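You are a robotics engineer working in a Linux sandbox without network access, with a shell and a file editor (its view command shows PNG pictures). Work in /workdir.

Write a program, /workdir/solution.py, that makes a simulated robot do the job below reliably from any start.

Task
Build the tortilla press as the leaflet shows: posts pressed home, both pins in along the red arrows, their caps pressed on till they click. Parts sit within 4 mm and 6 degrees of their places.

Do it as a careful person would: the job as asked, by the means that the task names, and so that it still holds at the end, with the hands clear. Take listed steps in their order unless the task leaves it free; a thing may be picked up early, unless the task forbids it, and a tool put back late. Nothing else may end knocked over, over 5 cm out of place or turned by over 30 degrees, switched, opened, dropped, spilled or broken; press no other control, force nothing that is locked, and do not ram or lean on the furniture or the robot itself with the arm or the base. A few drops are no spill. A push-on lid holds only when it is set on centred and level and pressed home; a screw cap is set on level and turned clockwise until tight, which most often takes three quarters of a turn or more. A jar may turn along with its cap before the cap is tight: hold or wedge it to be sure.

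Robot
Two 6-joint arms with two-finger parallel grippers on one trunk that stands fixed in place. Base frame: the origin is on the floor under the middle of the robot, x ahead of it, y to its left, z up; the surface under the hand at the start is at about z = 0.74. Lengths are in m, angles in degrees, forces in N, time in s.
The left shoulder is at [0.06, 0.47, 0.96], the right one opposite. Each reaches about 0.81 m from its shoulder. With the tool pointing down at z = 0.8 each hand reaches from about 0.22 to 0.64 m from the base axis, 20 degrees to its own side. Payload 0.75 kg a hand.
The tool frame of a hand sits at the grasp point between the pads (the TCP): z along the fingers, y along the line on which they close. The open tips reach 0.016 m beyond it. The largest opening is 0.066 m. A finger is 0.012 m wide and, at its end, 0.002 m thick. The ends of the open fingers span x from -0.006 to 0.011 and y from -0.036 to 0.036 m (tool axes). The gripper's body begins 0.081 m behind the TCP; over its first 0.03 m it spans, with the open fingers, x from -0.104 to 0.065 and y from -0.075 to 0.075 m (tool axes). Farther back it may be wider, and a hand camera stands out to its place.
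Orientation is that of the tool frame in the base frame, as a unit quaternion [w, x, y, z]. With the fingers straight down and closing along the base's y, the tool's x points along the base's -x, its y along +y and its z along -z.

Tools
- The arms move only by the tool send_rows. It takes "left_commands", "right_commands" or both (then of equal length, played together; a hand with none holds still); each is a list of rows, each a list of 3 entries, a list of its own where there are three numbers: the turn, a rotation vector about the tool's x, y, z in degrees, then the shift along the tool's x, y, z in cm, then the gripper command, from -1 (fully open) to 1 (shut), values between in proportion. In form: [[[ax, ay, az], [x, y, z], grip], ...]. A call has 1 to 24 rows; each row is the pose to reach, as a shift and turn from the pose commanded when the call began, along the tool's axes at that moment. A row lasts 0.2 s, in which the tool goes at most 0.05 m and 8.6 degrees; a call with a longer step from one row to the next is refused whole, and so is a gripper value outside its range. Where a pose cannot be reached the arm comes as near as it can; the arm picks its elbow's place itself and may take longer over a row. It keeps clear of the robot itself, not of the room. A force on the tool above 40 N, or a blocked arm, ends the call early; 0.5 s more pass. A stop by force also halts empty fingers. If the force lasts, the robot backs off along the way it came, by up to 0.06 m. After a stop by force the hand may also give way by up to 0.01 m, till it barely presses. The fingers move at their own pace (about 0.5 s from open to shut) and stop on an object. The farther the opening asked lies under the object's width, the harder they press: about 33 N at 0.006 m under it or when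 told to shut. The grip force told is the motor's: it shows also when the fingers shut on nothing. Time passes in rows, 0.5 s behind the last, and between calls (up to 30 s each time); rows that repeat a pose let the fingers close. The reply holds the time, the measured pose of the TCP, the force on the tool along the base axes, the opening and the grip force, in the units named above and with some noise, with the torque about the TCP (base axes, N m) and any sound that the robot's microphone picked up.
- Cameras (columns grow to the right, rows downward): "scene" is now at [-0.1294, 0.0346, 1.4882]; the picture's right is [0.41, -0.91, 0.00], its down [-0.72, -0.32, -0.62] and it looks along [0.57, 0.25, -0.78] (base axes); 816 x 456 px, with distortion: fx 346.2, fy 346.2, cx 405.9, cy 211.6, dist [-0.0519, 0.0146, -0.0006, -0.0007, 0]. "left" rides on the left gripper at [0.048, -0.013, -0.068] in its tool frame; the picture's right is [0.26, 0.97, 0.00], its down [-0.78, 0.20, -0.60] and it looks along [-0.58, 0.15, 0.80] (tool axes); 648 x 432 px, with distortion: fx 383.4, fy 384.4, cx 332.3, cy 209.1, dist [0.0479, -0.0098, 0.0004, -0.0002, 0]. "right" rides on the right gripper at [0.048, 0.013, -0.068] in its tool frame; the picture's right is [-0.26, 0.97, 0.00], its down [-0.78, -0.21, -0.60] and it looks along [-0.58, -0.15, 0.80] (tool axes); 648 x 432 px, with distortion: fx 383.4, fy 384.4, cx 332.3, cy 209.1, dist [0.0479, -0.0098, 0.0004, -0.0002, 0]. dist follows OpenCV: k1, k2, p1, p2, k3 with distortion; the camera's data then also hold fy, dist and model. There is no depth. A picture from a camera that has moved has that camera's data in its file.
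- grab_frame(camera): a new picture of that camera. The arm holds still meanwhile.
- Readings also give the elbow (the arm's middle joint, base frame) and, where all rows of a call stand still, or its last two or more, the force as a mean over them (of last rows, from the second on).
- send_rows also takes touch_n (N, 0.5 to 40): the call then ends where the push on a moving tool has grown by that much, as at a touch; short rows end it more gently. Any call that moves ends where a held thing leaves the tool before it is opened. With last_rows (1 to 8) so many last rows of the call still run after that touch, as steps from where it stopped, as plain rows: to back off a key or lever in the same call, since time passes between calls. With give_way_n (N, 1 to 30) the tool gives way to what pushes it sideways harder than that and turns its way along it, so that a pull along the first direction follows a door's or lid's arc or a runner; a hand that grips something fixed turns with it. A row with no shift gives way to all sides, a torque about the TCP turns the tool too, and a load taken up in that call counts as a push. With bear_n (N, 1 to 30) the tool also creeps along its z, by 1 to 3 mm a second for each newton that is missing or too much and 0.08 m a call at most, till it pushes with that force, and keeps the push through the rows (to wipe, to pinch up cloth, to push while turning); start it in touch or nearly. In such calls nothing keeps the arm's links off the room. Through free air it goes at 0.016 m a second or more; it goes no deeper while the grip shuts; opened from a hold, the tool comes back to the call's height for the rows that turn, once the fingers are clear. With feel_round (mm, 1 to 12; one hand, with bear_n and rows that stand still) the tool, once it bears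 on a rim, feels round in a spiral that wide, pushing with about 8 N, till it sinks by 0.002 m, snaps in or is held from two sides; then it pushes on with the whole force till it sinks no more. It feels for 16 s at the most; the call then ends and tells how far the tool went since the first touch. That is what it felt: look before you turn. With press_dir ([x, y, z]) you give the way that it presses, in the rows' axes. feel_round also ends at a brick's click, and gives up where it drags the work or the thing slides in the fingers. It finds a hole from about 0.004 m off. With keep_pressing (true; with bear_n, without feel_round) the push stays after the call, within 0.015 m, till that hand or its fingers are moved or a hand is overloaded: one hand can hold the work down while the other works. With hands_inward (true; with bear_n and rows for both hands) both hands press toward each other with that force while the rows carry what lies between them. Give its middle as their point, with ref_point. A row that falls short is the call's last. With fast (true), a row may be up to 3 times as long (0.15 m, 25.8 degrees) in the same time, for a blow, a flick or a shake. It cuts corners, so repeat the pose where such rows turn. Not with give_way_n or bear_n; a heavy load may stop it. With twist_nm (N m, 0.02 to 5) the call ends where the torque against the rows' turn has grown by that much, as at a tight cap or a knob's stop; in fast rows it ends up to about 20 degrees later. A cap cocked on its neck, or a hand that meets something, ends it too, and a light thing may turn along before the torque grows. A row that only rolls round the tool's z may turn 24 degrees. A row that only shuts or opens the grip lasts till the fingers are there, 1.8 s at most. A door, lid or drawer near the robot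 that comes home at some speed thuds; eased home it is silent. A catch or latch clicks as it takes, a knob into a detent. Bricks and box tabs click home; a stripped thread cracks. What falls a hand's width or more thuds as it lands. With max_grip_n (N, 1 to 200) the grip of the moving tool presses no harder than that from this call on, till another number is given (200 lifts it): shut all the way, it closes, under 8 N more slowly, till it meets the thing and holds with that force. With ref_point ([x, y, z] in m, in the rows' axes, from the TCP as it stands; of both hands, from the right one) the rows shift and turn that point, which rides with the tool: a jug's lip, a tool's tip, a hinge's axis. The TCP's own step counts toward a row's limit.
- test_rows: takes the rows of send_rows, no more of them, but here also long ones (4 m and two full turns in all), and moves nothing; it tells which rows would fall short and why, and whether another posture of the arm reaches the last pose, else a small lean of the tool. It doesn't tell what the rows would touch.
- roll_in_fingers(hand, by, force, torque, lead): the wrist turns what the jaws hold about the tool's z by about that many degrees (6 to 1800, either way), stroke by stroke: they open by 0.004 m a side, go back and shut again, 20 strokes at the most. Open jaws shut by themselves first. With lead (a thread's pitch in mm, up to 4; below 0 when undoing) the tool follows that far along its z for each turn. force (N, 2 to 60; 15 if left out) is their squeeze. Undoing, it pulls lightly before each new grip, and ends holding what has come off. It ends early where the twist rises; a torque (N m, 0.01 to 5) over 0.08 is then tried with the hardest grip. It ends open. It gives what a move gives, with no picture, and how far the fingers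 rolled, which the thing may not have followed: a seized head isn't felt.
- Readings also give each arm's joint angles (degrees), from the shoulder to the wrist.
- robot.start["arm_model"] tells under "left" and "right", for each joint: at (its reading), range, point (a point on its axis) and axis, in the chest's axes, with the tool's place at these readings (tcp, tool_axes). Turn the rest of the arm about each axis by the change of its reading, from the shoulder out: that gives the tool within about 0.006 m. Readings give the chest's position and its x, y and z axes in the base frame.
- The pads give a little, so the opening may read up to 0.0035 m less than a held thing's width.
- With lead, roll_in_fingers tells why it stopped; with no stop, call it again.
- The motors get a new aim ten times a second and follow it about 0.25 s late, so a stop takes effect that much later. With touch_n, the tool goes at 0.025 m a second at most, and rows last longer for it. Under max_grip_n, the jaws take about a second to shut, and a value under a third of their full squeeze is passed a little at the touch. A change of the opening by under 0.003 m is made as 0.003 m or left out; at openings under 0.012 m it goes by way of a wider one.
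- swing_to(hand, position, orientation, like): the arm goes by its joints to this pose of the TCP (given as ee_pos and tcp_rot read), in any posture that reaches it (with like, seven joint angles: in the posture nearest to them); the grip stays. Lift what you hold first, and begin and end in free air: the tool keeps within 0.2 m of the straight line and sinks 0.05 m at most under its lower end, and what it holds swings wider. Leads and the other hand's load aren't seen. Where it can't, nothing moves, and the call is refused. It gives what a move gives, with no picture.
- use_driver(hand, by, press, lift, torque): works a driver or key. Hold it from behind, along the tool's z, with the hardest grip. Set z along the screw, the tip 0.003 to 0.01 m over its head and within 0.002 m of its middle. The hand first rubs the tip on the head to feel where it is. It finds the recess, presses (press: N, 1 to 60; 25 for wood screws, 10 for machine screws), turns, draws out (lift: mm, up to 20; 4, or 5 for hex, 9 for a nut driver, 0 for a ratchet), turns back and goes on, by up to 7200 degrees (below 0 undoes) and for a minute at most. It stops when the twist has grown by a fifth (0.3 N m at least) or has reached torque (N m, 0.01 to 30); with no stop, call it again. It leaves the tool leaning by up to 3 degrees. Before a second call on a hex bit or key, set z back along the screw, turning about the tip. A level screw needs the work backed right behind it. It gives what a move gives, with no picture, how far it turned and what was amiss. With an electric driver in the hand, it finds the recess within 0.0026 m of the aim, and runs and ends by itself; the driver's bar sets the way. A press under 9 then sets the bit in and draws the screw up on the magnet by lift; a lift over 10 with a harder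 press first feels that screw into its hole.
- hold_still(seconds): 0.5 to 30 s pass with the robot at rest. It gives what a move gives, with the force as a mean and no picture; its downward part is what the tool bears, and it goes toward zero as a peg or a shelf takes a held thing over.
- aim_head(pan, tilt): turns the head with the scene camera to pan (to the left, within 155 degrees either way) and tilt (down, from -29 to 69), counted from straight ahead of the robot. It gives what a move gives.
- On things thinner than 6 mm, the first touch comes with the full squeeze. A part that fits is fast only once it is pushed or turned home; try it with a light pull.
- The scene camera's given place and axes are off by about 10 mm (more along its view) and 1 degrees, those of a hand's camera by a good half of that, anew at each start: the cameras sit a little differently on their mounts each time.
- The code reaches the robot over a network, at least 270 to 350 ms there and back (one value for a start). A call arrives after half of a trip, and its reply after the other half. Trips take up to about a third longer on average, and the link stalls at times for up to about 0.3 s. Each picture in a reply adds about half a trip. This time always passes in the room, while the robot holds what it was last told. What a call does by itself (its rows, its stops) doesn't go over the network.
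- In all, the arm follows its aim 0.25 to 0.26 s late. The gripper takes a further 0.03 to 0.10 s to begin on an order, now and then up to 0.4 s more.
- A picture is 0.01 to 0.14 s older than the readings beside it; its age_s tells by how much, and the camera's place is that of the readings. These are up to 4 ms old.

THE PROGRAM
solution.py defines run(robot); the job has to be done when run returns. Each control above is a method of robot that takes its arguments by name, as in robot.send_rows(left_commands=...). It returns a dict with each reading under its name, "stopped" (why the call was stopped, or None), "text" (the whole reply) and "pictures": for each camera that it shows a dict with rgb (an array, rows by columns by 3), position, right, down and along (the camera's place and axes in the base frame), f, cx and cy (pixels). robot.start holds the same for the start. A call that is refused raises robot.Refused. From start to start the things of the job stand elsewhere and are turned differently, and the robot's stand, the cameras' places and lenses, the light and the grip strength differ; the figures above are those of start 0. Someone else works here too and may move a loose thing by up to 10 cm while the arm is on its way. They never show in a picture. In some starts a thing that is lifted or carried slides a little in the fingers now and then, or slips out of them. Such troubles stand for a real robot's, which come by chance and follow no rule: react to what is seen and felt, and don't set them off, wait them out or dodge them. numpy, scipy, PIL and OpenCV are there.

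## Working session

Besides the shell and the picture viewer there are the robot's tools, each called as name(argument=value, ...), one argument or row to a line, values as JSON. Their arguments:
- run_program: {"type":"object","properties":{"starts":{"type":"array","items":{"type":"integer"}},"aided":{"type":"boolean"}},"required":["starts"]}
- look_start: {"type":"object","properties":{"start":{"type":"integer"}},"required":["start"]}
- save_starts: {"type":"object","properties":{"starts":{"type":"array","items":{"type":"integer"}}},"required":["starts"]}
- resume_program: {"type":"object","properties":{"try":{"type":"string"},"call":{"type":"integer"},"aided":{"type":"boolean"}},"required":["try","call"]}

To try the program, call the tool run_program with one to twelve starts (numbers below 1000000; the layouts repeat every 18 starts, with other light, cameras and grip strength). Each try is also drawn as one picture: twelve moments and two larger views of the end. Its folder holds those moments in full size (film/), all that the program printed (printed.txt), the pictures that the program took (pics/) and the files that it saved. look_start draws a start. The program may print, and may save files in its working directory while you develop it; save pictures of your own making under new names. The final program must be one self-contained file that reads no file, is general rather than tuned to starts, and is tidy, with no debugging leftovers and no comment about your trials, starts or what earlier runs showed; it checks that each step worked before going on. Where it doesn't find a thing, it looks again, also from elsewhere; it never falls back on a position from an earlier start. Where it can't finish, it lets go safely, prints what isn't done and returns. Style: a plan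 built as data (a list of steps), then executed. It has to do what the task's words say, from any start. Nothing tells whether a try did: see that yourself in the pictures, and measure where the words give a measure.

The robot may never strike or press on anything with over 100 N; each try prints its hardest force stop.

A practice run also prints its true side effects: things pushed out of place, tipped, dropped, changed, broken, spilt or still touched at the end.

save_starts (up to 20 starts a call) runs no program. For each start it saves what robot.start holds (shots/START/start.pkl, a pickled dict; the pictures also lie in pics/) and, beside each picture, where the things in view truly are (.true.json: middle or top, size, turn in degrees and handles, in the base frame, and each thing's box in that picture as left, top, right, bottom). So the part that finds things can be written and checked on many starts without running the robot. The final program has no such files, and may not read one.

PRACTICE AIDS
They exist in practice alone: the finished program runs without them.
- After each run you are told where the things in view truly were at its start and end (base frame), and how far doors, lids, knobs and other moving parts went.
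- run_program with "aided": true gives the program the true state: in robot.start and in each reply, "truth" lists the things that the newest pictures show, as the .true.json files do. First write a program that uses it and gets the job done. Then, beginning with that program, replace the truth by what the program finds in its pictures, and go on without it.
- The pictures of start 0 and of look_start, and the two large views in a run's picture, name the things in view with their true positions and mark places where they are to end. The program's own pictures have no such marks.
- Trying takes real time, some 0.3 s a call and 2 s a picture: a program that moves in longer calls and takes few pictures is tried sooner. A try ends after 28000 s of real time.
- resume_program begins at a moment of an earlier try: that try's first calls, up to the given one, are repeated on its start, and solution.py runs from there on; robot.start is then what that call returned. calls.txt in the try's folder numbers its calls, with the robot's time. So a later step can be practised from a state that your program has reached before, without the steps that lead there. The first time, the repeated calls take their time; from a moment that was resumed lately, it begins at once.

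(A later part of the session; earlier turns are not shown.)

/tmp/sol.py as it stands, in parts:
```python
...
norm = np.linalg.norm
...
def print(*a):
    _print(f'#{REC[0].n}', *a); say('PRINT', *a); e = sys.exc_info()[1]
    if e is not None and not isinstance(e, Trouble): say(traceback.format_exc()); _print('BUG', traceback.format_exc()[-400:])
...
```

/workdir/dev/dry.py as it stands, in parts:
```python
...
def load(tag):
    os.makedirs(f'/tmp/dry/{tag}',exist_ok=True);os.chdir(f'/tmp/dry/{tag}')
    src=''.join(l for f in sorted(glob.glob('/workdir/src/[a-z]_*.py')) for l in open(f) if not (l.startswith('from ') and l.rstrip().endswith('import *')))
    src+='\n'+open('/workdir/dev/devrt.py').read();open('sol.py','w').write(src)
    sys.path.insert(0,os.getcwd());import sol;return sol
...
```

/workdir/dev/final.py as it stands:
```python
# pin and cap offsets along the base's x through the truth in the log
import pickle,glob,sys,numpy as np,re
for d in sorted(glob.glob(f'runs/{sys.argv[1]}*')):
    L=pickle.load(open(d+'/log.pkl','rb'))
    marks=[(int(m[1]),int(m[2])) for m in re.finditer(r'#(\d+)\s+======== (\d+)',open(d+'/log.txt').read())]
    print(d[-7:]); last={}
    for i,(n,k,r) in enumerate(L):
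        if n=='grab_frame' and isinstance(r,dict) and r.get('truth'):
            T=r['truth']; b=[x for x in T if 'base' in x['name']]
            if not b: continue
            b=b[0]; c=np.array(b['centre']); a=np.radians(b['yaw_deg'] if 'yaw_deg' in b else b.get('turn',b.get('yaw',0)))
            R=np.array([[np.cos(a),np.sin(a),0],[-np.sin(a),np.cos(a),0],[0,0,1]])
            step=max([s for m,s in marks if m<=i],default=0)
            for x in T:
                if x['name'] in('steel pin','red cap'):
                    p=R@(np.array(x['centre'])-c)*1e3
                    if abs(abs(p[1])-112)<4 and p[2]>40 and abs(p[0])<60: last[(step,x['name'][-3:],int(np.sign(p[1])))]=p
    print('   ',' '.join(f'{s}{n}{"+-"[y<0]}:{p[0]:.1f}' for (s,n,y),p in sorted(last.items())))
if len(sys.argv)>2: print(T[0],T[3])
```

```bash
cd /workdir && python3 dev/final.py 020 2>&1 | cut -c1-260; cat dev/lg; cat dev/capgap.py | head -20
```

```text
start77
    7pin+:1.4 8cap+:57.5 8pin+:1.6 9cap+:50.2 9pin+:0.4 10cap+:50.2 10pin-:1.4 10pin+:0.4 11cap-:55.1 11cap+:50.2 11pin-:1.4 11pin+:0.4 12cap-:49.0 12cap+:50.2 12pin-:-0.6 12pin+:0.4
start79
    7pin+:-0.2 8cap+:55.2 8pin+:-0.2 9cap+:49.1 9pin+:-0.2 10cap+:49.1 10pin-:1.4 10pin+:-0.2 11cap-:56.7 11cap+:49.1 11pin-:1.4 11pin+:-0.2 12cap-:50.4 12cap+:52.0 12pin-:0.4 12pin+:1.8
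start81
    7pin+:1.6 8cap+:56.7 8pin+:1.8 9cap+:48.7 9pin+:-1.4 10cap+:50.6 10pin-:-1.6 10pin+:0.6 11cap-:53.5 11cap+:50.6 11pin-:0.4 11pin+:0.6 12cap-:50.4 12cap+:50.6 12pin-:0.4 12pin+:0.6
start82
    7pin+:-0.1 8cap+:55.9 8pin+:-0.1 9cap+:50.9 9pin+:0.9 10cap+:50.9 10pin-:1.1 10pin+:0.9 11cap-:55.1 11cap+:49.9 11pin-:0.1 11pin+:0.9 12cap-:50.1 12cap+:50.9 12pin-:0.1 12pin+:0.9
start83
    7pin+:0.6 8cap+:54.3 8pin+:0.4 9cap+:50.0 9pin+:-0.8 10cap+:50.0 10pin-:0.6 10pin+:-0.8 11cap-:53.4 11cap+:50.0 11pin-:0.6 11pin+:0.2 12cap-:49.3 12cap+:50.0 12pin-:-0.6 12pin+:0.2
start88
    7pin+:-1.2 8cap+:54.6 8pin+:1.0 9cap+:50.5 9pin+:-0.2 10cap+:51.3 10pin-:0.8 10pin+:1.2 11cap-:55.9 11cap+:51.3 11pin-:1.8 11pin+:1.2 12cap-:51.0 12cap+:49.3 12pin-:0.9 12pin+:-0.8
start89
    7pin+:0.6 8cap+:57.3 8pin+:0.4 9cap+:49.4 9pin+:-0.4 10cap+:49.4 10pin-:1.5 10pin+:-0.4 11cap-:56.3 11cap+:48.3 11pin-:0.4 11pin+:-1.4 12cap-:49.2 12cap+:48.4 12pin-:-0.4 12pin+:-1.4
start90
    7pin+:-2.2 8cap+:53.0 8pin+:-0.3 9cap+:49.1 9pin+:-0.2 10cap+:49.1 10pin-:1.3 10pin+:-0.2 11cap-:54.7 11cap+:49.1 11pin-:1.3 11pin+:-0.2 12cap-:51.6 12cap+:49.1 12pin-:1.2 12pin+:-0.2
start92
    7pin+:0.8 8cap+:55.2 8pin+:0.8 9cap+:49.3 9pin+:-0.2 10cap+:49.3 10pin-:1.1 10pin+:-0.2 11cap-:57.6 11cap+:48.3 11pin-:1.4 11pin+:-1.1 12cap-:50.4 12cap+:48.3 12pin-:1.4 12pin+:-1.1
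start93
    7pin+:0.2 8cap+:54.7 8pin+:1.3 9cap+:48.6 9pin+:-0.7 10cap+:48.6 10pin-:-0.3 10pin+:-0.7 11cap-:54.0 11cap+:48.6 11pin-:0.8 11pin+:-0.7 12cap-:50.0 12cap+:48.6 12pin-:-0.2 12pin+:-0.7
start96
    7pin+:0.2 8cap+:56.3 8pin+:1.2 9cap+:50.3 9pin+:0.1 10cap+:50.3 10pin-:0.8 10pin+:0.1 11cap-:57.9 11cap+:50.3 11pin-:0.8 11pin+:0.1 12cap-:50.8 12cap+:50.3 12pin-:0.8 12pin+:0.2
start98
    7pin+:1.8 8cap+:56.9 8pin+:1.8 9cap+:51.8 9pin+:1.8 10cap+:51.8 10pin-:0.2 10pin+:1.8 11cap-:54.3 11cap+:51.8 11pin-:1.2 11pin+:1.8 12cap-:50.3 12cap+:51.8 12pin-:0.2 12pin+:1.8
#!/bin/bash
# usage: lg run from to [grep -v pattern]
d=$(ls -d /workdir/runs/$1* | head -1)
awk -F'[# ]' -v a=$2 -v b=$3 '$2>=a && $2<=b' $d/log.txt | grep -v -E "${4:-scene .*(True|unseen)|unseen|< route|< picks|> confirm|> back_off|take_view True|^#[0-9]+ +(left|right) +(base|short post|tall post|plate|lever)[ 12]*: True.* su [0-9] }" | sed -E 's/ +/ /g; s/\[ /[/g; s/ \]/]/g' | cut -c1-${W:-170}
import pickle,glob,sys,numpy as np
np.set_printoptions(suppress=True,precision=1,linewidth=220)
d=glob.glob('/workdir/runs/'+sys.argv[1]+'*')[0];L=pickle.load(open(d+'/log.pkl','rb'));kind=sys.argv[4]
last={}
for i in range(0,int(sys.argv[3])+1):
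    n,k,r=L[i]
    if isinstance(r,str): continue
    if r.get('heard') and i>=int(sys.argv[2]): print(i,'heard',r['heard'])
    t=r.get('truth')
    if not t or n!='grab_frame' or i<int(sys.argv[2]): continue
    ps=[np.array(x['centre']) for x in t if kind+' post' in x['name']];b=[x for x in t if 'base' in x['name']]
    if not b: continue
    b=b[0];y=np.radians(b['yaw']);R=np.array([[np.cos(y),np.sin(y),0],[-np.sin(y),np.cos(y),0],[0,0,1]]);o=np.array(b['centre'])
    ref=np.array([0,.112,.048]) if kind=='short' else np.array([0,-.112,.070])
    out=[]
    for x in t:
        p=R@(np.array(x['centre'])-o)-ref
        if ('pin' in x['name'] or 'cap' in x['name']) and 'rest' not in x['name'] and np.linalg.norm(p)<.1: out.append(f"{x['name'][-3:]} {p*1e3} yaw {(x['yaw']-b['yaw']+90)%180-90:.0f}")
    print(i,k['camera'],*out)
```

```bash
cd /workdir && grep -n -E "====|PRINT|> (pick |set_down|pass_over|draw_in|recover|regrip|steady)|transfers|placings|by_air" runs/020_start88/log.txt | awk -F'#' '{split($2,a," "); if (a[1]>=560 && a[1]<=800) print}' | cut -c1-170
```

```text
1182:#565  ======== 10 lever pin  t=1052.8 cpu=101
1194:#568     < placings left pin 2 inf n 0 
1195:#568     < placings right pin 2 0.7 n 14 
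1199:#568      < by_air inf 
1200:#568      < by_air inf 
1201:#568      < transfers inf cpu 1.1
1202:#568      > pick right pin 2 G[ 39.  -0.  11. 180.   0.   0.] [ 408.  -53.  757.    0.    0. -106.] [ 48.  38.  76.   0.  65. -25.]
1214:#577     < placings right pin 2 inf n 0 
1215:#577     < by_air inf 
1216:#577     < transfers inf 
1217:#577     < by_air 0.7554 cpu 1.1
1218:#577     < transfers 4.255 cpu 1.1
1219:#577     > pass_over right pin 2 [  44.   28.   91.   57.   47. -121.] [   0.    0.    0. -120.   -0.   -0.] G[-12.   0.  11.   0. 135.   0.] [ 36.  10. 119.  89.  4
1231:#593     < placings left pin 2 inf n 0 
1232:#593     < by_air inf 
1233:#593     < transfers inf 
1234:#593     < by_air 0.5604 
1235:#593     < transfers 4.06 
1236:#593     > pass_over left pin 2 [ 37.  33. 107. 109.  65.  -4.] [  0.   0.   0. 150.   0.   0.] G[ 49.   0.  11.   0. 180.   0.] [ 41.  15. 106.  57.  35.  68.]
1249:#607     < placings right pin 2 inf n 0 
1250:#607     < by_air inf 
1251:#607     < transfers inf 
1252:#607     < by_air 0.428 
1253:#607     < transfers 3.928 
1254:#607     > pass_over right pin 2 [ 51.   8. 110.  10.  32. 129.] [ 0.  0.  0. 60.  0.  0.] G[-19.  -0.  -5. 127.   0. 127.] [ 48.  12. 114. 100.  31. -15.]
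1267:#622     < placings left pin 2 inf n 0 
1268:#622     < by_air inf 
1269:#622     < transfers inf 
1270:#622     < by_air 0.961 
1271:#622     < transfers 4.461 
1272:#622     > pass_over left pin 2 [ 37.  22. 111.  87.  56. -61.] [   0.    0.    0. -120.   -0.   -0.] G[  55.    0.    4.   -0. -135.   -0.] [ 45.  15. 129. 126.  44
1285:#636     < placings right pin 2 inf n 0 
1286:#636     < by_air inf 
1287:#636     < transfers inf 
1288:#636     < by_air 0.5675 cpu 1.1
1289:#636     < transfers 4.068 cpu 1.1
1290:#636     > pass_over right pin 2 [ 40.  26. 107. 107.  43. -52.] [   0.    0.    0. -120.   -0.   -0.] G[-15.  -0.   9. 178.   0.  24.] [ 37.  14. 109.  66.  47. 124
1303:#650     < placings left pin 2 inf n 0 
1304:#650     < by_air inf 
1305:#650     < transfers inf 
1306:#650     < by_air 0.8762 
1307:#650     < transfers 4.376 
1308:#650     > pass_over left pin 2 [  50.   26.  107.  127.   33. -109.] [  0.   0.   0. 180.   0.   0.] G[ 43.   0.  12.   0. 150.   0.] [28. 41. 88. 71. 84. 84.]
1321:#665     < placings right pin 2 inf n 0 
1322:#665     < by_air inf 
1323:#665     < transfers inf 
1324:#665     < by_air 0.3982 
1325:#665     < transfers 3.898 
1326:#665     > pass_over right pin 2 [ 39.  16. 112.  48.  36.  92.] [  0.   0.   0. 180.   0.   0.] G[-15.   0.  10.   0. 120.   0.] [49. 22. 96. 69. 33. 87.]
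1339:#681     < placings left pin 2 inf n 0 
1340:#681     < by_air inf 
1341:#681     < transfers inf 
1342:#681     < by_air 0.4418 
1343:#681     < transfers 3.942 
1344:#681     > pass_over left pin 2 [ 38.  24.  95.  60.  49. 120.] [   0.    0.    0. -150.   -0.   -0.] G[ 37.  -0.   9. 178.   0.  24.] [ 42.  22. 100.  67.  41. -75.
1357:#695  PRINT lever pin: there is no way to get a good hold of the pin
1358:#695  > recover
1392:#713     < placings left pin 2 inf n 0 
1393:#713     < placings right pin 2 0.8 n 14 
1394:#713     < placings right pin 2 inf n 0 
1395:#713     < by_air inf 
1396:#713     < transfers inf 
1397:#713     < by_air 0.5365 
1398:#713     < transfers 4.036 
1399:#713     > pass_over right pin 2 [  42.   38.   99.  123.   63. -122.] [  0.   0.   0. 180.   0.   0.] G[ -3.   0.  11.   0. 180.   0.] [ 27.  22. 104.  91.  65.  80
1411:#726     < placings left pin 2 inf n 0 
1412:#726     < by_air 2.469 
1413:#726     < transfers 5.969 
1414:#726     > pass_over left pin 2 [48. 38. 82. 94. 39. 31.] [ 0.  0.  0. 90.  0.  0.] G[-20.  -0.  -2. 143.   0. 110.] [  53.    3.  104.   -7.   45. -119.]
1427:#742     < placings right pin 2 1.0 n 1 
1505:#780  ======== 11 lever cap  t=1481.1 cpu=139
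1516:#783     < placings left cap 1 0.4 n 15 
1521:#783      < by_air 3.077 cpu 3.3
1522:#783      < transfers 6.577 cpu 3.4
1523:#783      > pick right cap 1 G[  3.  -0.  10. 178.   0.  24.] [ 334. -193.  756.    0.    0. -102.] [ 49.  28.  97.  -8.  68. -25.]
1535:#792     < placings right cap 1 inf n 0 
1537:#792     < by_air 2.117 
1538:#792     < transfers 5.617 
1539:#792     > pass_over right cap 1 [49. 34. 79. 51. 32. 84.] [ 0.  0.  0. 90.  0.  0.] G[  21.   -0.   10. -143.   -0.  110.] [ 29.  13. 109.  70.  46. -29.]
```

```bash
cd /workdir && sed -n 1182,1216p runs/020_start88/log.txt | cut -c1-200; sed -n 1355,1430p runs/020_start88/log.txt | grep -v -E "route|unseen" | cut -c1-200
```

```text
#565  ======== 10 lever pin  t=1052.8 cpu=101
#565  > begin pin[ -39. -112.   87.]
#565   > take_stock
#565    < route left 1 [  0. -40. 122.   0.  98.   0.] 
#566    < route right 1 [  0. -40. 122.   0.  98.   0.] 
#568    scene base: True seen 124 sh 0.92 su 1 [ 0.1  0.3 -0.1 -0.  -0.1 -0. ] err [ 2.6 -3.8 -0.1]
#568    scene rest: True seen 76 sh 0.97 su 0 [ 0.2  0.1  0.2  0.   0.  -0.1] 
#568    scene pin 2: True seen 35 sh 0.78 su 0 [ 0.1  0.  -0.  -0.   0.1 -0.1] err [ 0.6 -2.  -0.6]
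#568    scene cap 1: unseen
#568   > centre_base 9
#568   > offer (pin 2) pin[ -39. -112.   87.] (left right)
#568    > bring (pin 2) pin[ -39. -112.   87.] (left right)
#568     < placings left pin 2 inf n 0 
#568     < placings right pin 2 0.7 n 14 
#568     > pick_for (pin 2) {left right}
#568      < picks left pin 2 inf n 0 
#568      < picks right pin 2 0.5 n 7 
#568      < by_air inf 
#568      < by_air inf 
#568      < transfers inf cpu 1.1
#568      > pick right pin 2 G[ 39.  -0.  11. 180.   0.   0.] [ 408.  -53.  757.    0.    0. -106.] [ 48.  38.  76.   0.  65. -25.]
#568       > close_on right pin 2 G[ 39.  -0.  11. 180.   0.   0.] [ 48.  38.  76.   0.  65. -25.]
#569        < route right 1 [ 48.  38.  76.   0.  65. -25.] 
#570        > confirm right pin 2
#571         right rest: True seen 112 sh 0.95 su 1 [-0.1  0.4  0.3  0.   0.1 -0.2] err [ 0.7 -2.5  0.4]
#571         right pin 2: True seen 129 sh 0.86 su 6 [ 1.9 -0.2 -0.7 -0.  -0.1  0.7] err [ 0.6 -2.4 -0.7]
#572        > confirm right pin 2
#573         right rest: True seen 119 sh 1.00 su 1 [ 0.4 -0.   0.6 -0.1  0.  -0.2] err [ 0.6 -2.5  0.5]
#573         right pin 2: True seen 205 sh 0.87 su 2 [-0.1 -0.   0.  -0.   0.1  0.6] err [ 0.8 -2.3 -0.8]
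#574        < settle 0.76 
#575       < hold right p [397.2 -89.9 766.8] F [-1.3, -0.8, 0.8] op 0.0088 off [ 0.9  0.  -0.2  0.   0.2 -0. ] 
#577       right pin 2: True seen 77 sh 1.00 su 0 [-0.   0.2  0.6  0.   0.3 -0.1] err [ 0.  -3.5 -0.1]
#577     < placings right pin 2 inf n 0 
#577     < by_air inf 
#577     < transfers inf 
#692      < hold right p [371.3  13.9 894. ] F [2.3, 1.2, -0.4] op 0.0088 off [ 0.1  0.   0.4  0.  -0.1 -0. ] 
#695      right pin 2: True seen 73 sh 0.96 su 0 [-0.  -0.1  0.2  0.   0.   0.1] err [ 1.8 -3.7  0.4]
#695  PRINT lever pin: there is no way to get a good hold of the pin
#695  > recover
#695  > begin pin[ -39. -112.   87.]
#695   > take_stock
#697    scene base: True seen 94 sh 0.92 su 0 [-0.   0.1 -0.  -0.  -0.1 -0. ] err [ 2.5 -3.6 -0.1]
#697    scene rest: True seen 77 sh 0.88 su 0 [ 0.2  0.1  0.1 -0.1  0.  -0. ] err [ 0.6 -2.4  0.4]
#697   > centre_base 2.25
#697    < best_slide 3.656 
#697    < best_slide 3.656 
#697    > slide_base [..] left G[ -36.  112.   72. -178.    1.  -24.] [ 67.  38.  70. -10.  84. -37.]
#697     > stand_aside right
#698     > close_on left base G[ -36.  112.   72. -178.    1.  -24.] [ 67.  38.  70. -10.  84. -37.]
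#700      > confirm left base
#701       left  base: True seen 125 sh 0.98 su 1 [ 1.   0.6  0.   0.1 -0.   0. ] err [ 2.5 -3.5 -0.1]
#702      > confirm left base
#703       left  base: True seen 153 sh 0.97 su 1 [ 0.3  0.2  0.3  0.1  0.1 -0. ] err [ 2.5 -3.5 -0.1]
#704      < settle 0.71 
#707     < push [0. 0. 0.] left p [271.1  10.5 811.8] F [-1.7, 6.1, -4.9] op 0.035 
#707     > back_off left 0.046
#711     left  base: True seen 139 sh 0.98 su 0 [-0.2  0.4  0.   0.1  0.  -0.3] err [ 2.2 -2.4  0. ]
#711     > take_stock
#713      scene base: True seen 135 sh 0.92 su 1 [-0.9  0.1 -0.1 -0.1 -0.1  0. ] err [ 2.1 -3.2 -0. ]
#713      scene rest: False seen 66 sh 0.20 su 0 [ 0.   0.1  0.1 -0.   0.  -0. ] err [-2.4 26.6  0.4]
#713      take_in scene rest seen 89 sh 0.93 merit 28.1 axis [-0.22 -0.98 -0.  ] err [ 0.6 -4.6 -0. ]
#713      find scene rest False True sh 0.93 [ 369.6 -141.6  740.    -0.     0.  -102.4] err [ 0.6 -4.6 -0. ]
#713    < best_slide 2.706 
#713    < best_slide 2.706 
#713   > offer (pin 2) pin[ -39. -112.   87.] (left right)
#713    > bring (pin 2) pin[ -39. -112.   87.] (left right)
#713     < placings left pin 2 inf n 0 
#713     < placings right pin 2 0.8 n 14 
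#713     < placings right pin 2 inf n 0 
#713     < by_air inf 
#713     < transfers inf 
#713     < by_air 0.5365 
#713     < transfers 4.036 
#713     > pass_over right pin 2 [  42.   38.   99.  123.   63. -122.] [  0.   0.   0. 180.   0.   0.] G[ -3.   0.  11.   0. 180.   0.] [ 27.  22. 104.  91.  65.  80.]
#716      right pin 2: True seen 74 sh 0.73 su 0 [-0.   0.   0.2  0.   0.1 -0.1] err [ 1.5 -4.   0.4]
#716      > close_on left pin 2 G[ -3.   0.  11.   0. 180.   0.] [ 27.  22. 104.  91.  65.  80.]
#718       > confirm left pin 2
#719        left  pin 2: True seen 183 sh 0.89 su 1 [-1.5 -0.7 -0.1 -0.1 -0.3  0.1] err [ 3.1 -3.6  1.8]
#720       > confirm left pin 2
#721        left  pin 2: True seen 212 sh 0.83 su 0 [ 0.  -0.2 -0.1  0.  -0.   0.2] err [ 3.2 -3.6  1.2]
#722       < settle 0.88 
#723      < hold left p [399.4  30.8 981.9] F [-0.4, -1.3, 0.3] op 0.0206 off [ 0.9 -0.   0.   0.   0.   0. ] 
#726      left  pin 2: True seen 207 sh 0.78 su 2 [ 1.9  0.2  1.1  0.  -0.1 -0.3] err [ 2.3 -3.6  1.2]
#726     < placings left pin 2 inf n 0 
#726     < by_air 2.469 
#726     < transfers 5.969 
#726     > pass_over left pin 2 [48. 38. 82. 94. 39. 31.] [ 0.  0.  0. 90.  0.  0.] G[-20.  -0.  -2. 143.   0. 110.] [  53.    3.  104.   -7.   45. -119.]
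#731      left  pin 2: True seen 209 sh 0.95 su 0 [ 0.2  0.  -0.2 -0.  -0.  -0. ] err [ 0.6 -4.1  1.2]
#731      > close_on right pin 2 G[-20.  -0.  -2. 143.   0. 110.] [  53.    3.  104.   -7.   45. -119.]
#733       > confirm right pin 2
#734        right pin 2: True seen 65 sh 0.96 su 1 [ 0.3 -0.8  0.8 -0.   0.  -0.3] err [ 0.6 -2.7 -0.4]
#735       > confirm right pin 2
#736        right pin 2: True seen 97 sh 0.97 su 3 [-0.9 -0.4  0.  -0.   0.1 -0.5] err [ 1.3 -3.1  0.2]
#738       < settle 0.80 
#739      < hold right p [373.8 -96.6 944.5] F [1.3, 2.0, 0.6] op 0.0206 off [ 0.1 -0.  -0.3 -0.  -0.   0. ] 
#742      right pin 2: True seen 126 sh 0.97 su 1 [-0.6  0.   0.3 -0.   0.6 -0.3] err [-0.3 -4.2  0.4]
#742     < placings right pin 2 1.0 n 1 
#748    right base: True seen 145 sh 0.91 su 5 [ 2.4 -1.   0.6  0.2 -0.4 -0.2] err [ 2.2 -3.  -0.1]
```

View /workdir/runs/020_start88/film.png

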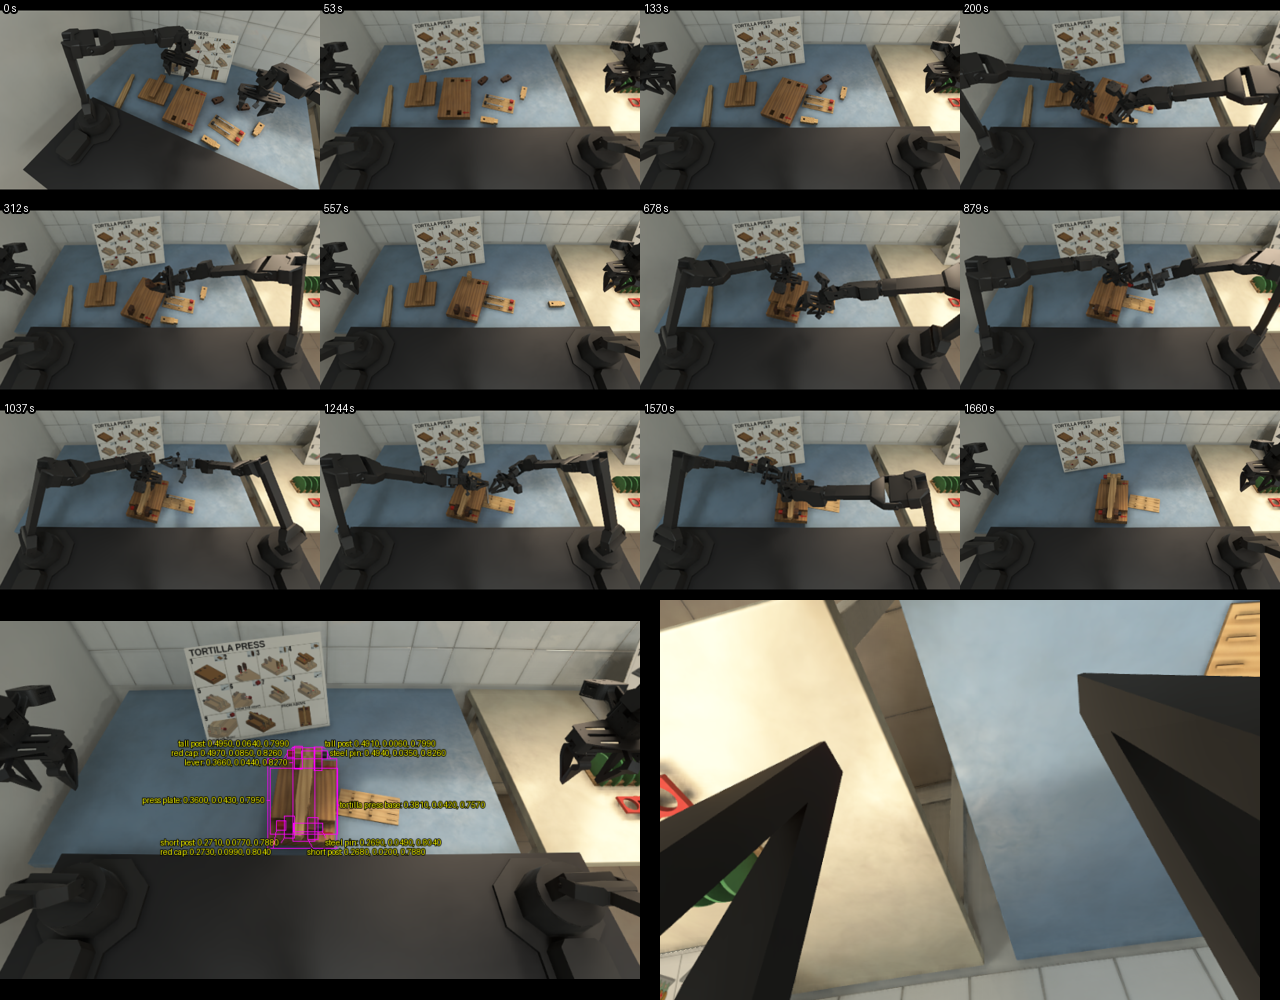

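```bash
cd /workdir && cat > dev/track.py <<'E'
import pickle,glob,sys,numpy as np
for d in sorted(glob.glob('/workdir/runs/'+sys.argv[1]+'*')):
    L=pickle.load(open(d+'/log.pkl','rb'));print(d[-12:])
    for what in sys.argv[2:]:
        last=None;out=[]
        for i,(n,k,r) in enumerate(L):
            if isinstance(r,dict) and r.get('truth') and n in('grab_frame','start'):
                for x in r['truth']:
                    if what in x['name']:
                        p=np.r_[np.array(x['centre'][:2])*1e3,x['yaw']]
                        if last is None or np.abs(p-last).max()>3: out.append(f'#{i}:{p[0]:.0f},{p[1]:.0f},{p[2]:.0f}');last=p
        print('  ',what,*out)
E
python3 dev/track.py 020 base rest; grep -n -E "slide_base|best_slide|set_aside|make_room|PRINT" runs/020_start88/log.txt | cut -c1-150
```

```text
/020_start77
   base #0:450,79,-96 #54:386,58,-82 #61:458,62,-81 #81:382,61,-83 #96:370,26,-100
   rest #0:316,-154,-93
/020_start79
   base #0:442,-34,-101 #34:385,-26,-102
   rest #0:468,-259,-80
/020_start81
   base #0:526,-47,89 #35:372,-21,79
   rest #0:318,-270,-91
/020_start82
   base #0:542,-54,-100 #33:436,-25,-105 #49:409,-30,-99 #374:411,-4,-88
   rest #0:391,-283,-107
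/020_start83
   base #0:511,29,-93 #50:428,12,-80
   rest #0:442,-233,-98
/020_start88
   base #0:401,140,90 #44:384,92,64 #59:384,81,68 #259:396,64,75 #711:384,40,86
   rest #0:366,-106,-105 #711:369,-137,-101
/020_start89
   base #0:434,-102,-97 #52:384,-70,-79 #59:441,-91,-80 #74:376,-46,-104 #89:373,-35,-100
   rest #0:376,-312,-86
/020_start90
   base #0:431,35,83 #33:383,12,96
   rest #0:321,-193,-92
/020_start92
   base #0:358,42,-91 #54:380,17,-102
   rest #0:266,-225,-75
/020_start93
   base #0:464,-11,88 #69:392,-4,84
   rest #0:346,-315,-71
/020_start96
   base #0:455,37,-97 #51:396,43,-94
   rest #0:390,-227,-81
/020_start98
   base #0:498,-68,-93 #35:410,-63,-97 #50:407,-52,-92 #277:406,-24,-79 #295:405,-5,-86
   rest #0:430,-338,-118
83:#19   < best_slide 27.84 
84:#19   < best_slide 20.74 
85:#19   > set_aside short post 1 (([402. 138. 740.  -0.  -0.  90.] .) ([400. 132. 740.  -0.  -0.  85.] .) ([399. 125. 740. 
171:#29   < best_slide 20.87 
172:#29   < best_slide 20.87 
173:#29   > slide_base [..] left G[  -0. -105.   36.  116. -116.   20.] [  42.   37.   81.  -18.   49. -128.]
200:#46   < best_slide 13.98 
201:#46   < best_slide 11.51 
202:#46   > slide_base [..] left G[  0. 107.  38. 127. 127.  -0.] [ 55.  21. 105.  -0.  54.  29.]
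228:#61   < best_slide 12.92 
229:#61   < best_slide 10.49 
246:#62     < best_slide 12.91 
247:#62     < best_slide 10.48 
382:#147    < best_slide 12.89 
383:#147    < best_slide 10.8 
534:#226    < best_slide 12.9 
535:#226    < best_slide 9.414 
536:#226    > set_aside tall post 1 (([386.  78. 740.   0.  -0.  68.] .) ([389.  76. 740.   0.  -0.  69.] .) ([392.  74. 740. 
561:#245    < best_slide 9.43 
562:#245    < best_slide 9.43 
563:#245    > slide_base [..] left G[ -20.  112.   70.   -0. -150.   -0.] [ 45.  15. 114.  40.  46.  86.]
1357:#695  PRINT lever pin: there is no way to get a good hold of the pin
1366:#697    < best_slide 3.656 
1367:#697    < best_slide 3.656 
1368:#697    > slide_base [..] left G[ -36.  112.   72. -178.    1.  -24.] [ 67.  38.  70. -10.  84. -37.]
1388:#713    < best_slide 2.706 
1389:#713    < best_slide 2.706 
1700:#870  PRINT The press is built.
```

```bash
cd /workdir && W=160 dev/lg 020_start98 575 612 | tail -60; echo; W=160 dev/lg 020_start89 0 21 'NOTHING' | grep -E "rest|PRINT"
```

```text
#575 < settle 0.74 
#576 < hold right p [368.8 -394.4 770.] F [-0.2, -0.3, 0.4] op 0.021 off [0.7 0. 0.2 0. 0.1 -0.] 
#578 right cap 1: True seen 66 sh 0.98 su 0 [0. 0.1 -0.1 0. 0. -0.] err [-3.2 -4.5 -0.4]
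#578 < placings right cap 1 0.6 n 1 
#583 right cap 1: True seen 66 sh 0.94 su 0 [-0. -0. 0. 0. 0.1 0.] err [-2.3 -3. -0.4]
#583 < inspect out 33.6 aside 30.6 deg 0.4 [33.6 -7. 29.7 0. 0.3 0.2] 
#588 left pin 1: True seen 48 sh 0.82 su 1 [0.4 0. 0. 0. 0.3 0.1] err [-2.1 -1.2 1.2]
#588 left cap 1: True seen 56 sh 0.86 su 0 [-0.3 0. 0. 0. 0.2 0.2] err [-1. -2.6 0.4]
#588 < inspect out 21.2 aside 0.5 deg 0.3 [21.2 -0.4 0.2 -0. 0.2 0.2] cpu 1.2
#589 > line_up right cap 1 cap[41. -112. 87.] 0.019 (left right)
#591 right plate: False seen 66 sh 0.53 su 0 [-0. 0.1 0.1 -0. -0. -0.] err [-2.2 -2.6 0.]
#591 left pin 1: True seen 56 sh 0.97 su 1 [0.2 0.2 -0.2 0. 0.2 0.1] err [-2.1 -1.3 1.1]
#591 left cap 1: True seen 61 sh 0.87 su 0 [-0. -0.1 -0.1 0. 0.4 0.1] err [-1.6 -2.6 -0.3]
#591 right cap 1: True seen 66 sh 0.95 su 0 [0. 0.1 0. 0. 0.1 -0.] err [-1.6 -2.6 -0.3]
#591 < inspect out 21.2 aside 1.1 deg 0.6 [21.2 -1.1 0.4 0. 0.6 0.3] cpu 1.3
#595 < settle 0.55 
#595 > regrip pin 1 pin[-39. -112. 87.] (left) False
#595 > close_on left pin 1 G[-19. -0. -5. 127. 0. 127.] [41. 39. 131. 134. 82. -82.]
#596 PRINT lever cap: there is no clear way for the arm
#596 > recover
#597 > begin cap[41. -112. 87.] (right)
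#597 > take_stock
#599 REFUSED swing_to it found no way there; nothing moved
#603 > centre_base 2.25
#603 > offer (cap 1) cap[41. -112. 87.] (right)
#603 > bring (cap 1) cap[41. -112. 87.] (right)
#603 < placings right cap 1 0.3 n 18 cpu 1.2
#603 < placings right cap 1 0.6 n 1 
#605 right cap 1: True seen 66 sh 0.93 su 0 [0. 0. 0. 0. -0. 0.] err [-1.8 -3.2 0.3]
#605 < inspect out 37.7 aside 15.6 deg 1.1 [37.7 -8.2 13.3 0. -1.1 -0.] 
#610 left pin 1: True seen 46 sh 0.77 su 0 [0.1 -0.1 0.1 0. -0. -0.] err [-2.1 -1.1 1.1]
#610 left cap 1: True seen 44 sh 0.87 su 2 [-0.2 -0.6 -0.5 0. 0.1 -0.] err [-1.7 -2.6 0.5]
#610 < inspect out 20.3 aside 2.4 deg 0.2 [20.3 -0.5 2.3 -0. 0.2 -0.1] 
#611 > line_up right cap 1 cap[41. -112. 87.] 0.019 (left right)

#4 take_in scene rest seen 84 sh 0.87 merit 23.4 axis [0.06 -1. -0.] err [-4. 0.4 -0.]
#4 find scene rest False True sh 0.87 [372. -311.6 740. 0. -0. -86.3] err [-4. 0.4 -0.]
#6 left rest: True seen 81 sh 0.97 su 2 [0.2 1.9 -0. 0. -0.1 0.3] err [-1.4 0.2 -0.1]
#8 left rest: True seen 41 sh 0.95 su 1 [-0.3 -0.5 1.1 -0.1 -0.2 -0.1] err [-1.6 -0.6 0.]
#11 left rest: True seen 25 sh 1.00 su 0 [0.1 0.2 0.3 -0. -0.1 0.1] err [0.1 -1.8 0.2]
#14 right rest: True seen 61 sh 1.00 su 2 [0. 0.7 0.4 -0.2 -0. 0.1] err [1. -1.5 0.3]
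#16 right rest: unseen
#18 right rest: True seen 265 sh 0.96 su 11 [-0.5 0.6 2.8 0. -0.3 0.1] err [1.2 -0.4 0.5]
#20 PRINT find the kit: the rest was moved while the cameras were being lined up on it
```

```bash
cd /workdir && W=170 dev/lg 020_start83 360 470 | grep -v -E "< advance|< push|< settle|< inspect" | head -90
```

```text
#360 ======== 7 plate pin t=627.2 cpu=73
#360 > begin pin[-39. 112. 65.]
#360 > take_stock
#363 > centre_base 9
#363 > offer (pin 1 pin 2) pin[-39. 112. 65.] (left right)
#363 > bring (pin 1 pin 2) pin[-39. 112. 65.] (left right)
#363 < placings left pin 1 0.9 n 10 
#363 < placings right pin 1 inf n 0 
#363 > pick_for (pin 1 pin 2) {left right}
#363 < by_air inf 
#363 < by_air 1.706 cpu 2.1
#363 < transfers 5.206 cpu 2.5
#363 > pick right pin 1 G[39. -0. 11. 180. 0. 0.] [430. -164. 757. -0. -0. -98.] [36. 29. 93. -0. 58. -45.]
#363 > close_on right pin 1 G[39. -0. 11. 180. 0. 0.] [36. 29. 93. -0. 58. -45.]
#366 right rest: True seen 122 sh 1.00 su 2 [0.8 1.1 -0.1 0.1 0. -0.3] err [1.4 -0.3 0.4]
#366 right pin 1: True seen 141 sh 0.82 su 5 [0.1 -0.4 -0.2 0. -0.3 -0.9] err [1.8 -0.5 0.4]
#368 right rest: True seen 140 sh 1.00 su 1 [0. 0.6 0. -0. 0.1 -0.2] err [1.5 -0.3 0.4]
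#368 right pin 1: True seen 217 sh 0.93 su 1 [-0. -0. -0.2 0. -0. -0.5] err [1.6 -0.5 0.4]
#370 < hold right p [424.3 -202.3 768.3] F [3.7, 2.3, 0.1] op 0.0088 off [0.5 -0. 0.1 -0. 0.1 0.] 
#372 right pin 1: True seen 152 sh 0.99 su 0 [0.2 -0.1 -0.5 -0. -0.4 0.] err [1.3 0.5 1.]
#372 < placings right pin 1 inf n 0 
#372 < by_air 1.313 
#372 < transfers 4.813 
#372 > pass_over right pin 1 [52. 26. 85. 36. 45. -29.] [0. 0. 0. 120. 0. 0.] G[-15. 0. 10. 0. 120. 0.] [28. 10. 119. 87. 57. 125.]
#373 STOPPED stopped in row 5 (right hand): the held thing left the tool; the commanded pose is now the measured one
#373 TEXT heard: thud
#373 PRINT plate pin: the pin slipped out of the right hand
#373 > recover
#373 > begin pin[-39. 112. 65.]
#373 > take_stock
#375 take_in scene pin 1 seen 38 sh 0.88 merit 10.1 axis [-0.27 -0.96 -0.07] err [2.2 0. 4.5]
#375 > centre_base 2.25
#375 > offer (pin 1 pin 2) pin[-39. 112. 65.] (left right)
#375 > bring (pin 1 pin 2) pin[-39. 112. 65.] (left right)
#375 < placings left pin 1 0.9 n 10 
#375 < placings right pin 1 inf n 0 
#375 > pick_for (pin 1 pin 2) {left right}
#375 < by_air inf 
#375 < by_air 1.62 cpu 2.2
#375 < transfers 5.12 cpu 2.5
#375 > pick right pin 1 G[49. 0. 11. 0. 180. 0.] [396. -144. 755. 25. -25. -104.] [56. 20. 118. 132. -37. 21.]
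#375 > close_on right pin 1 G[49. 0. 11. 0. 180. 0.] [56. 20. 118. 132. -37. 21.]
#378 right pin 1: True seen 140 sh 0.97 su 10 [-2.3 -0.5 -0.7 -0.2 -0.5 -2.7] err [1.5 1.2 4.4]
#380 right pin 1: True seen 175 sh 0.92 su 2 [-0.1 -0.5 -0.8 -0. 0.8 -0.2] err [1.8 1. 3.6]
#384 < hold right p [377.4 -189.3 762.2] F [-0.2, 1.7, 0.7] op 0.0085 off [-0.5 -0. 1.5 -0. -0.3 0.] 
#386 right pin 1: True seen 125 sh 0.78 su 1 [-0.7 0.5 -0.6 0. 0.7 -0.2] err [2. 2.4 2.6]
#386 < placings right pin 1 inf n 0 
#386 < by_air 1.322 
#386 < transfers 4.822 
#386 > pass_over right pin 1 [34. 27. 91. 60. 50. 97.] [0. 0. 0. 150. 0. 0.] G[-15. 0. 10. 0. 120. 0.] [35. 18. 100. 83. 42. 105.]
#389 right pin 1: True seen 128 sh 0.97 su 1 [-0.1 0.4 -0.8 0. -0.5 -0.3] err [2.6 -1.1 3.9]
#389 > close_on left pin 1 G[-15. 0. 10. 0. 120. 0.] [35. 18. 100. 83. 42. 105.]
#392 left pin 1: True seen 64 sh 0.93 su 3 [0.3 -2.1 3.1 -0. 1.8 0.8] err [2.3 0.4 2.3]
#394 left pin 1: True seen 84 sh 1.00 su 0 [0. -0.1 0. 0. 0. 0.1] err [2.4 0.4 2.3]
#397 < hold left p [431.3 2.6 970.5] F [2.9, -3.5, -0.4] op 0.0205 off [0.6 -0. -0. -0. -0.4 0.] 
#400 left pin 1: True seen 59 sh 1.00 su 0 [-0.1 0.1 0.5 0. -0.1 -0.] err [2.7 -0.1 2.6]
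#400 < placings left pin 1 1.0 n 1 
#406 left plate: True seen 94 sh 0.97 su 21 [-0.1 0.3 -3.6 0.1 0.5 0.] err [2.4 -0.4 -1.3]
#406 left pin 1: True seen 59 sh 1.00 su 0 [0. 0. 0.1 0. -0.1 -0.] err [3.4 0.9 0.3]
#410 right pin 1: True seen 120 sh 0.88 su 2 [1.2 1.1 0.3 -0. -0.5 0.] err [4.1 1.3 -0.3]
#411 > enter left pin 1 pin[-39. 112. 65.] (right left)
#411 > line_up left pin 1 pin[-39. 112. 65.] 0.0975 (right left) [0. 0. 0.]
#413 left plate: True seen 159 sh 0.92 su 14 [-0.8 -0.5 2.1 -0.2 -0.4 -0.3] err [2.6 -0.7 -0.7]
#413 right pin 1: True seen 106 sh 0.86 su 1 [-0. -0.3 0.1 0. -0.4 -0.5] err [3.1 0.2 0.2]
#413 left pin 1: True seen 59 sh 1.00 su 0 [-0.1 -0.1 -0.1 -0. -0. 0.] err [3.1 0.2 0.2]
#422 right pin 1: True seen 93 sh 0.92 su 1 [-0.4 -0.3 -0.1 0. 0.5 0.1] err [2.3 -0.4 -0.3]
#422 left pin 1: True seen 59 sh 0.99 su 0 [-0.1 -0.1 -0. 0. -0.4 0.] err [2.3 -0.3 -0.4]
#428 > finish (right left) 0.009
#428 > let_go left base
#434 right pin 1: True seen 57 sh 0.73 su 2 [2. -0.4 0.2 0. 0. 0.5] err [2.1 -1.1 0.6]
#434 left pin 1: True seen 58 sh 0.82 su 0 [-0.2 -0. -0.1 0. -0. -0.] err [2.1 -1. 0.5]
#434 ======== 8 plate cap t=768.8 cpu=90
#434 > begin cap[41. 112. 65.] (right)
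#434 > take_stock
#437 > centre_base 9
#437 > offer (cap 1 cap 2) cap[41. 112. 65.] (right)
#437 > bring (cap 1 cap 2) cap[41. 112. 65.] (right)
#437 < placings right cap 1 1.2 n 10 
#437 > pick_for (cap 1 cap 2) {right}
#437 > pick right cap 1 G[13. -0. 14. -174. -0. 47.] [411. -287. 757. 0. 0. -99.] [9. 16. 123. 47. 41. -108.]
#437 > close_on right cap 1 G[13. -0. 14. -174. -0. 47.] [9. 16. 123. 47. 41. -108.]
#440 right rest: True seen 152 sh 0.99 su 3 [-0.6 1.6 0.4 -0.2 0.3 -0.] err [1.2 -0.9 0.3]
#440 right cap 1: True seen 41 sh 1.00 su 1 [0.4 -0.7 -0.2 0.1 0.1 -0.2] err [0.7 -2.1 0.5]
#442 right rest: True seen 261 sh 0.98 su 1 [0.3 0.6 -0.2 -0. 0.1 -0.1] err [1.2 -1. 0.3]
#442 right cap 1: True seen 80 sh 0.91 su 24 [-29.6 0.1 0.2 -0.1 -0.1 1.8] err [0.5 -2.9 0.8]
#442 PRINT plate cap: the cap lies otherwise than expected
#442 > recover
#442 > begin cap[41. 112. 65.] (right)
#442 > take_stock
#444 > centre_base 2.25
```

```bash
cd /workdir && cat > dev/restgap.py <<'E'
import pickle,glob,sys,numpy as np
def poly(x,a,b):
    y=np.radians(x['yaw']);R=np.array([[np.cos(y),-np.sin(y)],[np.sin(y),np.cos(y)]]);t=np.linspace(-1,1,41)
    P=np.vstack([np.c_[t*a,0*t+s*b] for s in(-1,1)]+[np.c_[0*t+s*a,t*b] for s in(-1,1)])
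    return P@R.T+x['centre'][:2]
for d in sorted(sum([glob.glob('/workdir/runs/'+a+'*') for a in sys.argv[1:]],[])):
    try:L=pickle.load(open(d+'/log.pkl','rb'))
    except Exception: continue
    b=r0=r=None;gaps=[];mv=0
    for i,(n,k,x) in enumerate(L):
        if isinstance(x,dict) and x.get('truth') and n in('grab_frame','start'):
            for t in x['truth']:
                if 'base' in t['name']: b=t
                if 'rest' in t['name']: r=t;r0=r0 or t
            if b and r:
                g=np.linalg.norm(poly(b,.085,.138)[:,None]-poly(r,.088,.046),axis=2).min()*1e3
                if not gaps or abs(g-gaps[-1][1])>3: gaps.append((i,g))
                mv=max(mv,np.linalg.norm(np.subtract(r['centre'],r0['centre']))*1e3)
    if gaps and (min(g for _,g in gaps)<22 or mv>4): print(d[-11:],int(d.split('start')[1])%18,f'moved {mv:.0f}',*[f'#{i}:{g:.0f}' for i,g in gaps])
E
python3 dev/restgap.py 011 012 013 018 020
```

```text
011_start41 5 moved 2 #0:70 #54:21 #69:14
011_start46 10 moved 4 #0:74 #32:64 #632:61
012_start48 12 moved 3 #0:19
012_start51 15 moved 1 #0:23 #50:8
012_start52 16 moved 4 #0:64 #55:16 #137:7
012_start55 1 moved 4 #0:58 #51:95
012_start65 11 moved 5 #0:89 #33:102
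013_start70 16 moved 1 #0:64 #42:17 #70:7 #396:3
013_start72 0 moved 2 #0:63 #33:20
018_start59 5 moved 1 #0:70 #44:20 #64:14
018_start64 10 moved 5 #0:74 #32:84 #551:87
018_start66 12 moved 3 #0:19
018_start69 15 moved 2 #0:23 #34:20 #51:9
018_start74 2 moved 4 #0:86 #52:75 #617:42
020_start77 5 moved 1 #0:70 #54:20 #61:23 #96:9
020_start88 16 moved 31 #0:64 #44:6 #59:3
020_start90 0 moved 1 #0:63 #33:19
```

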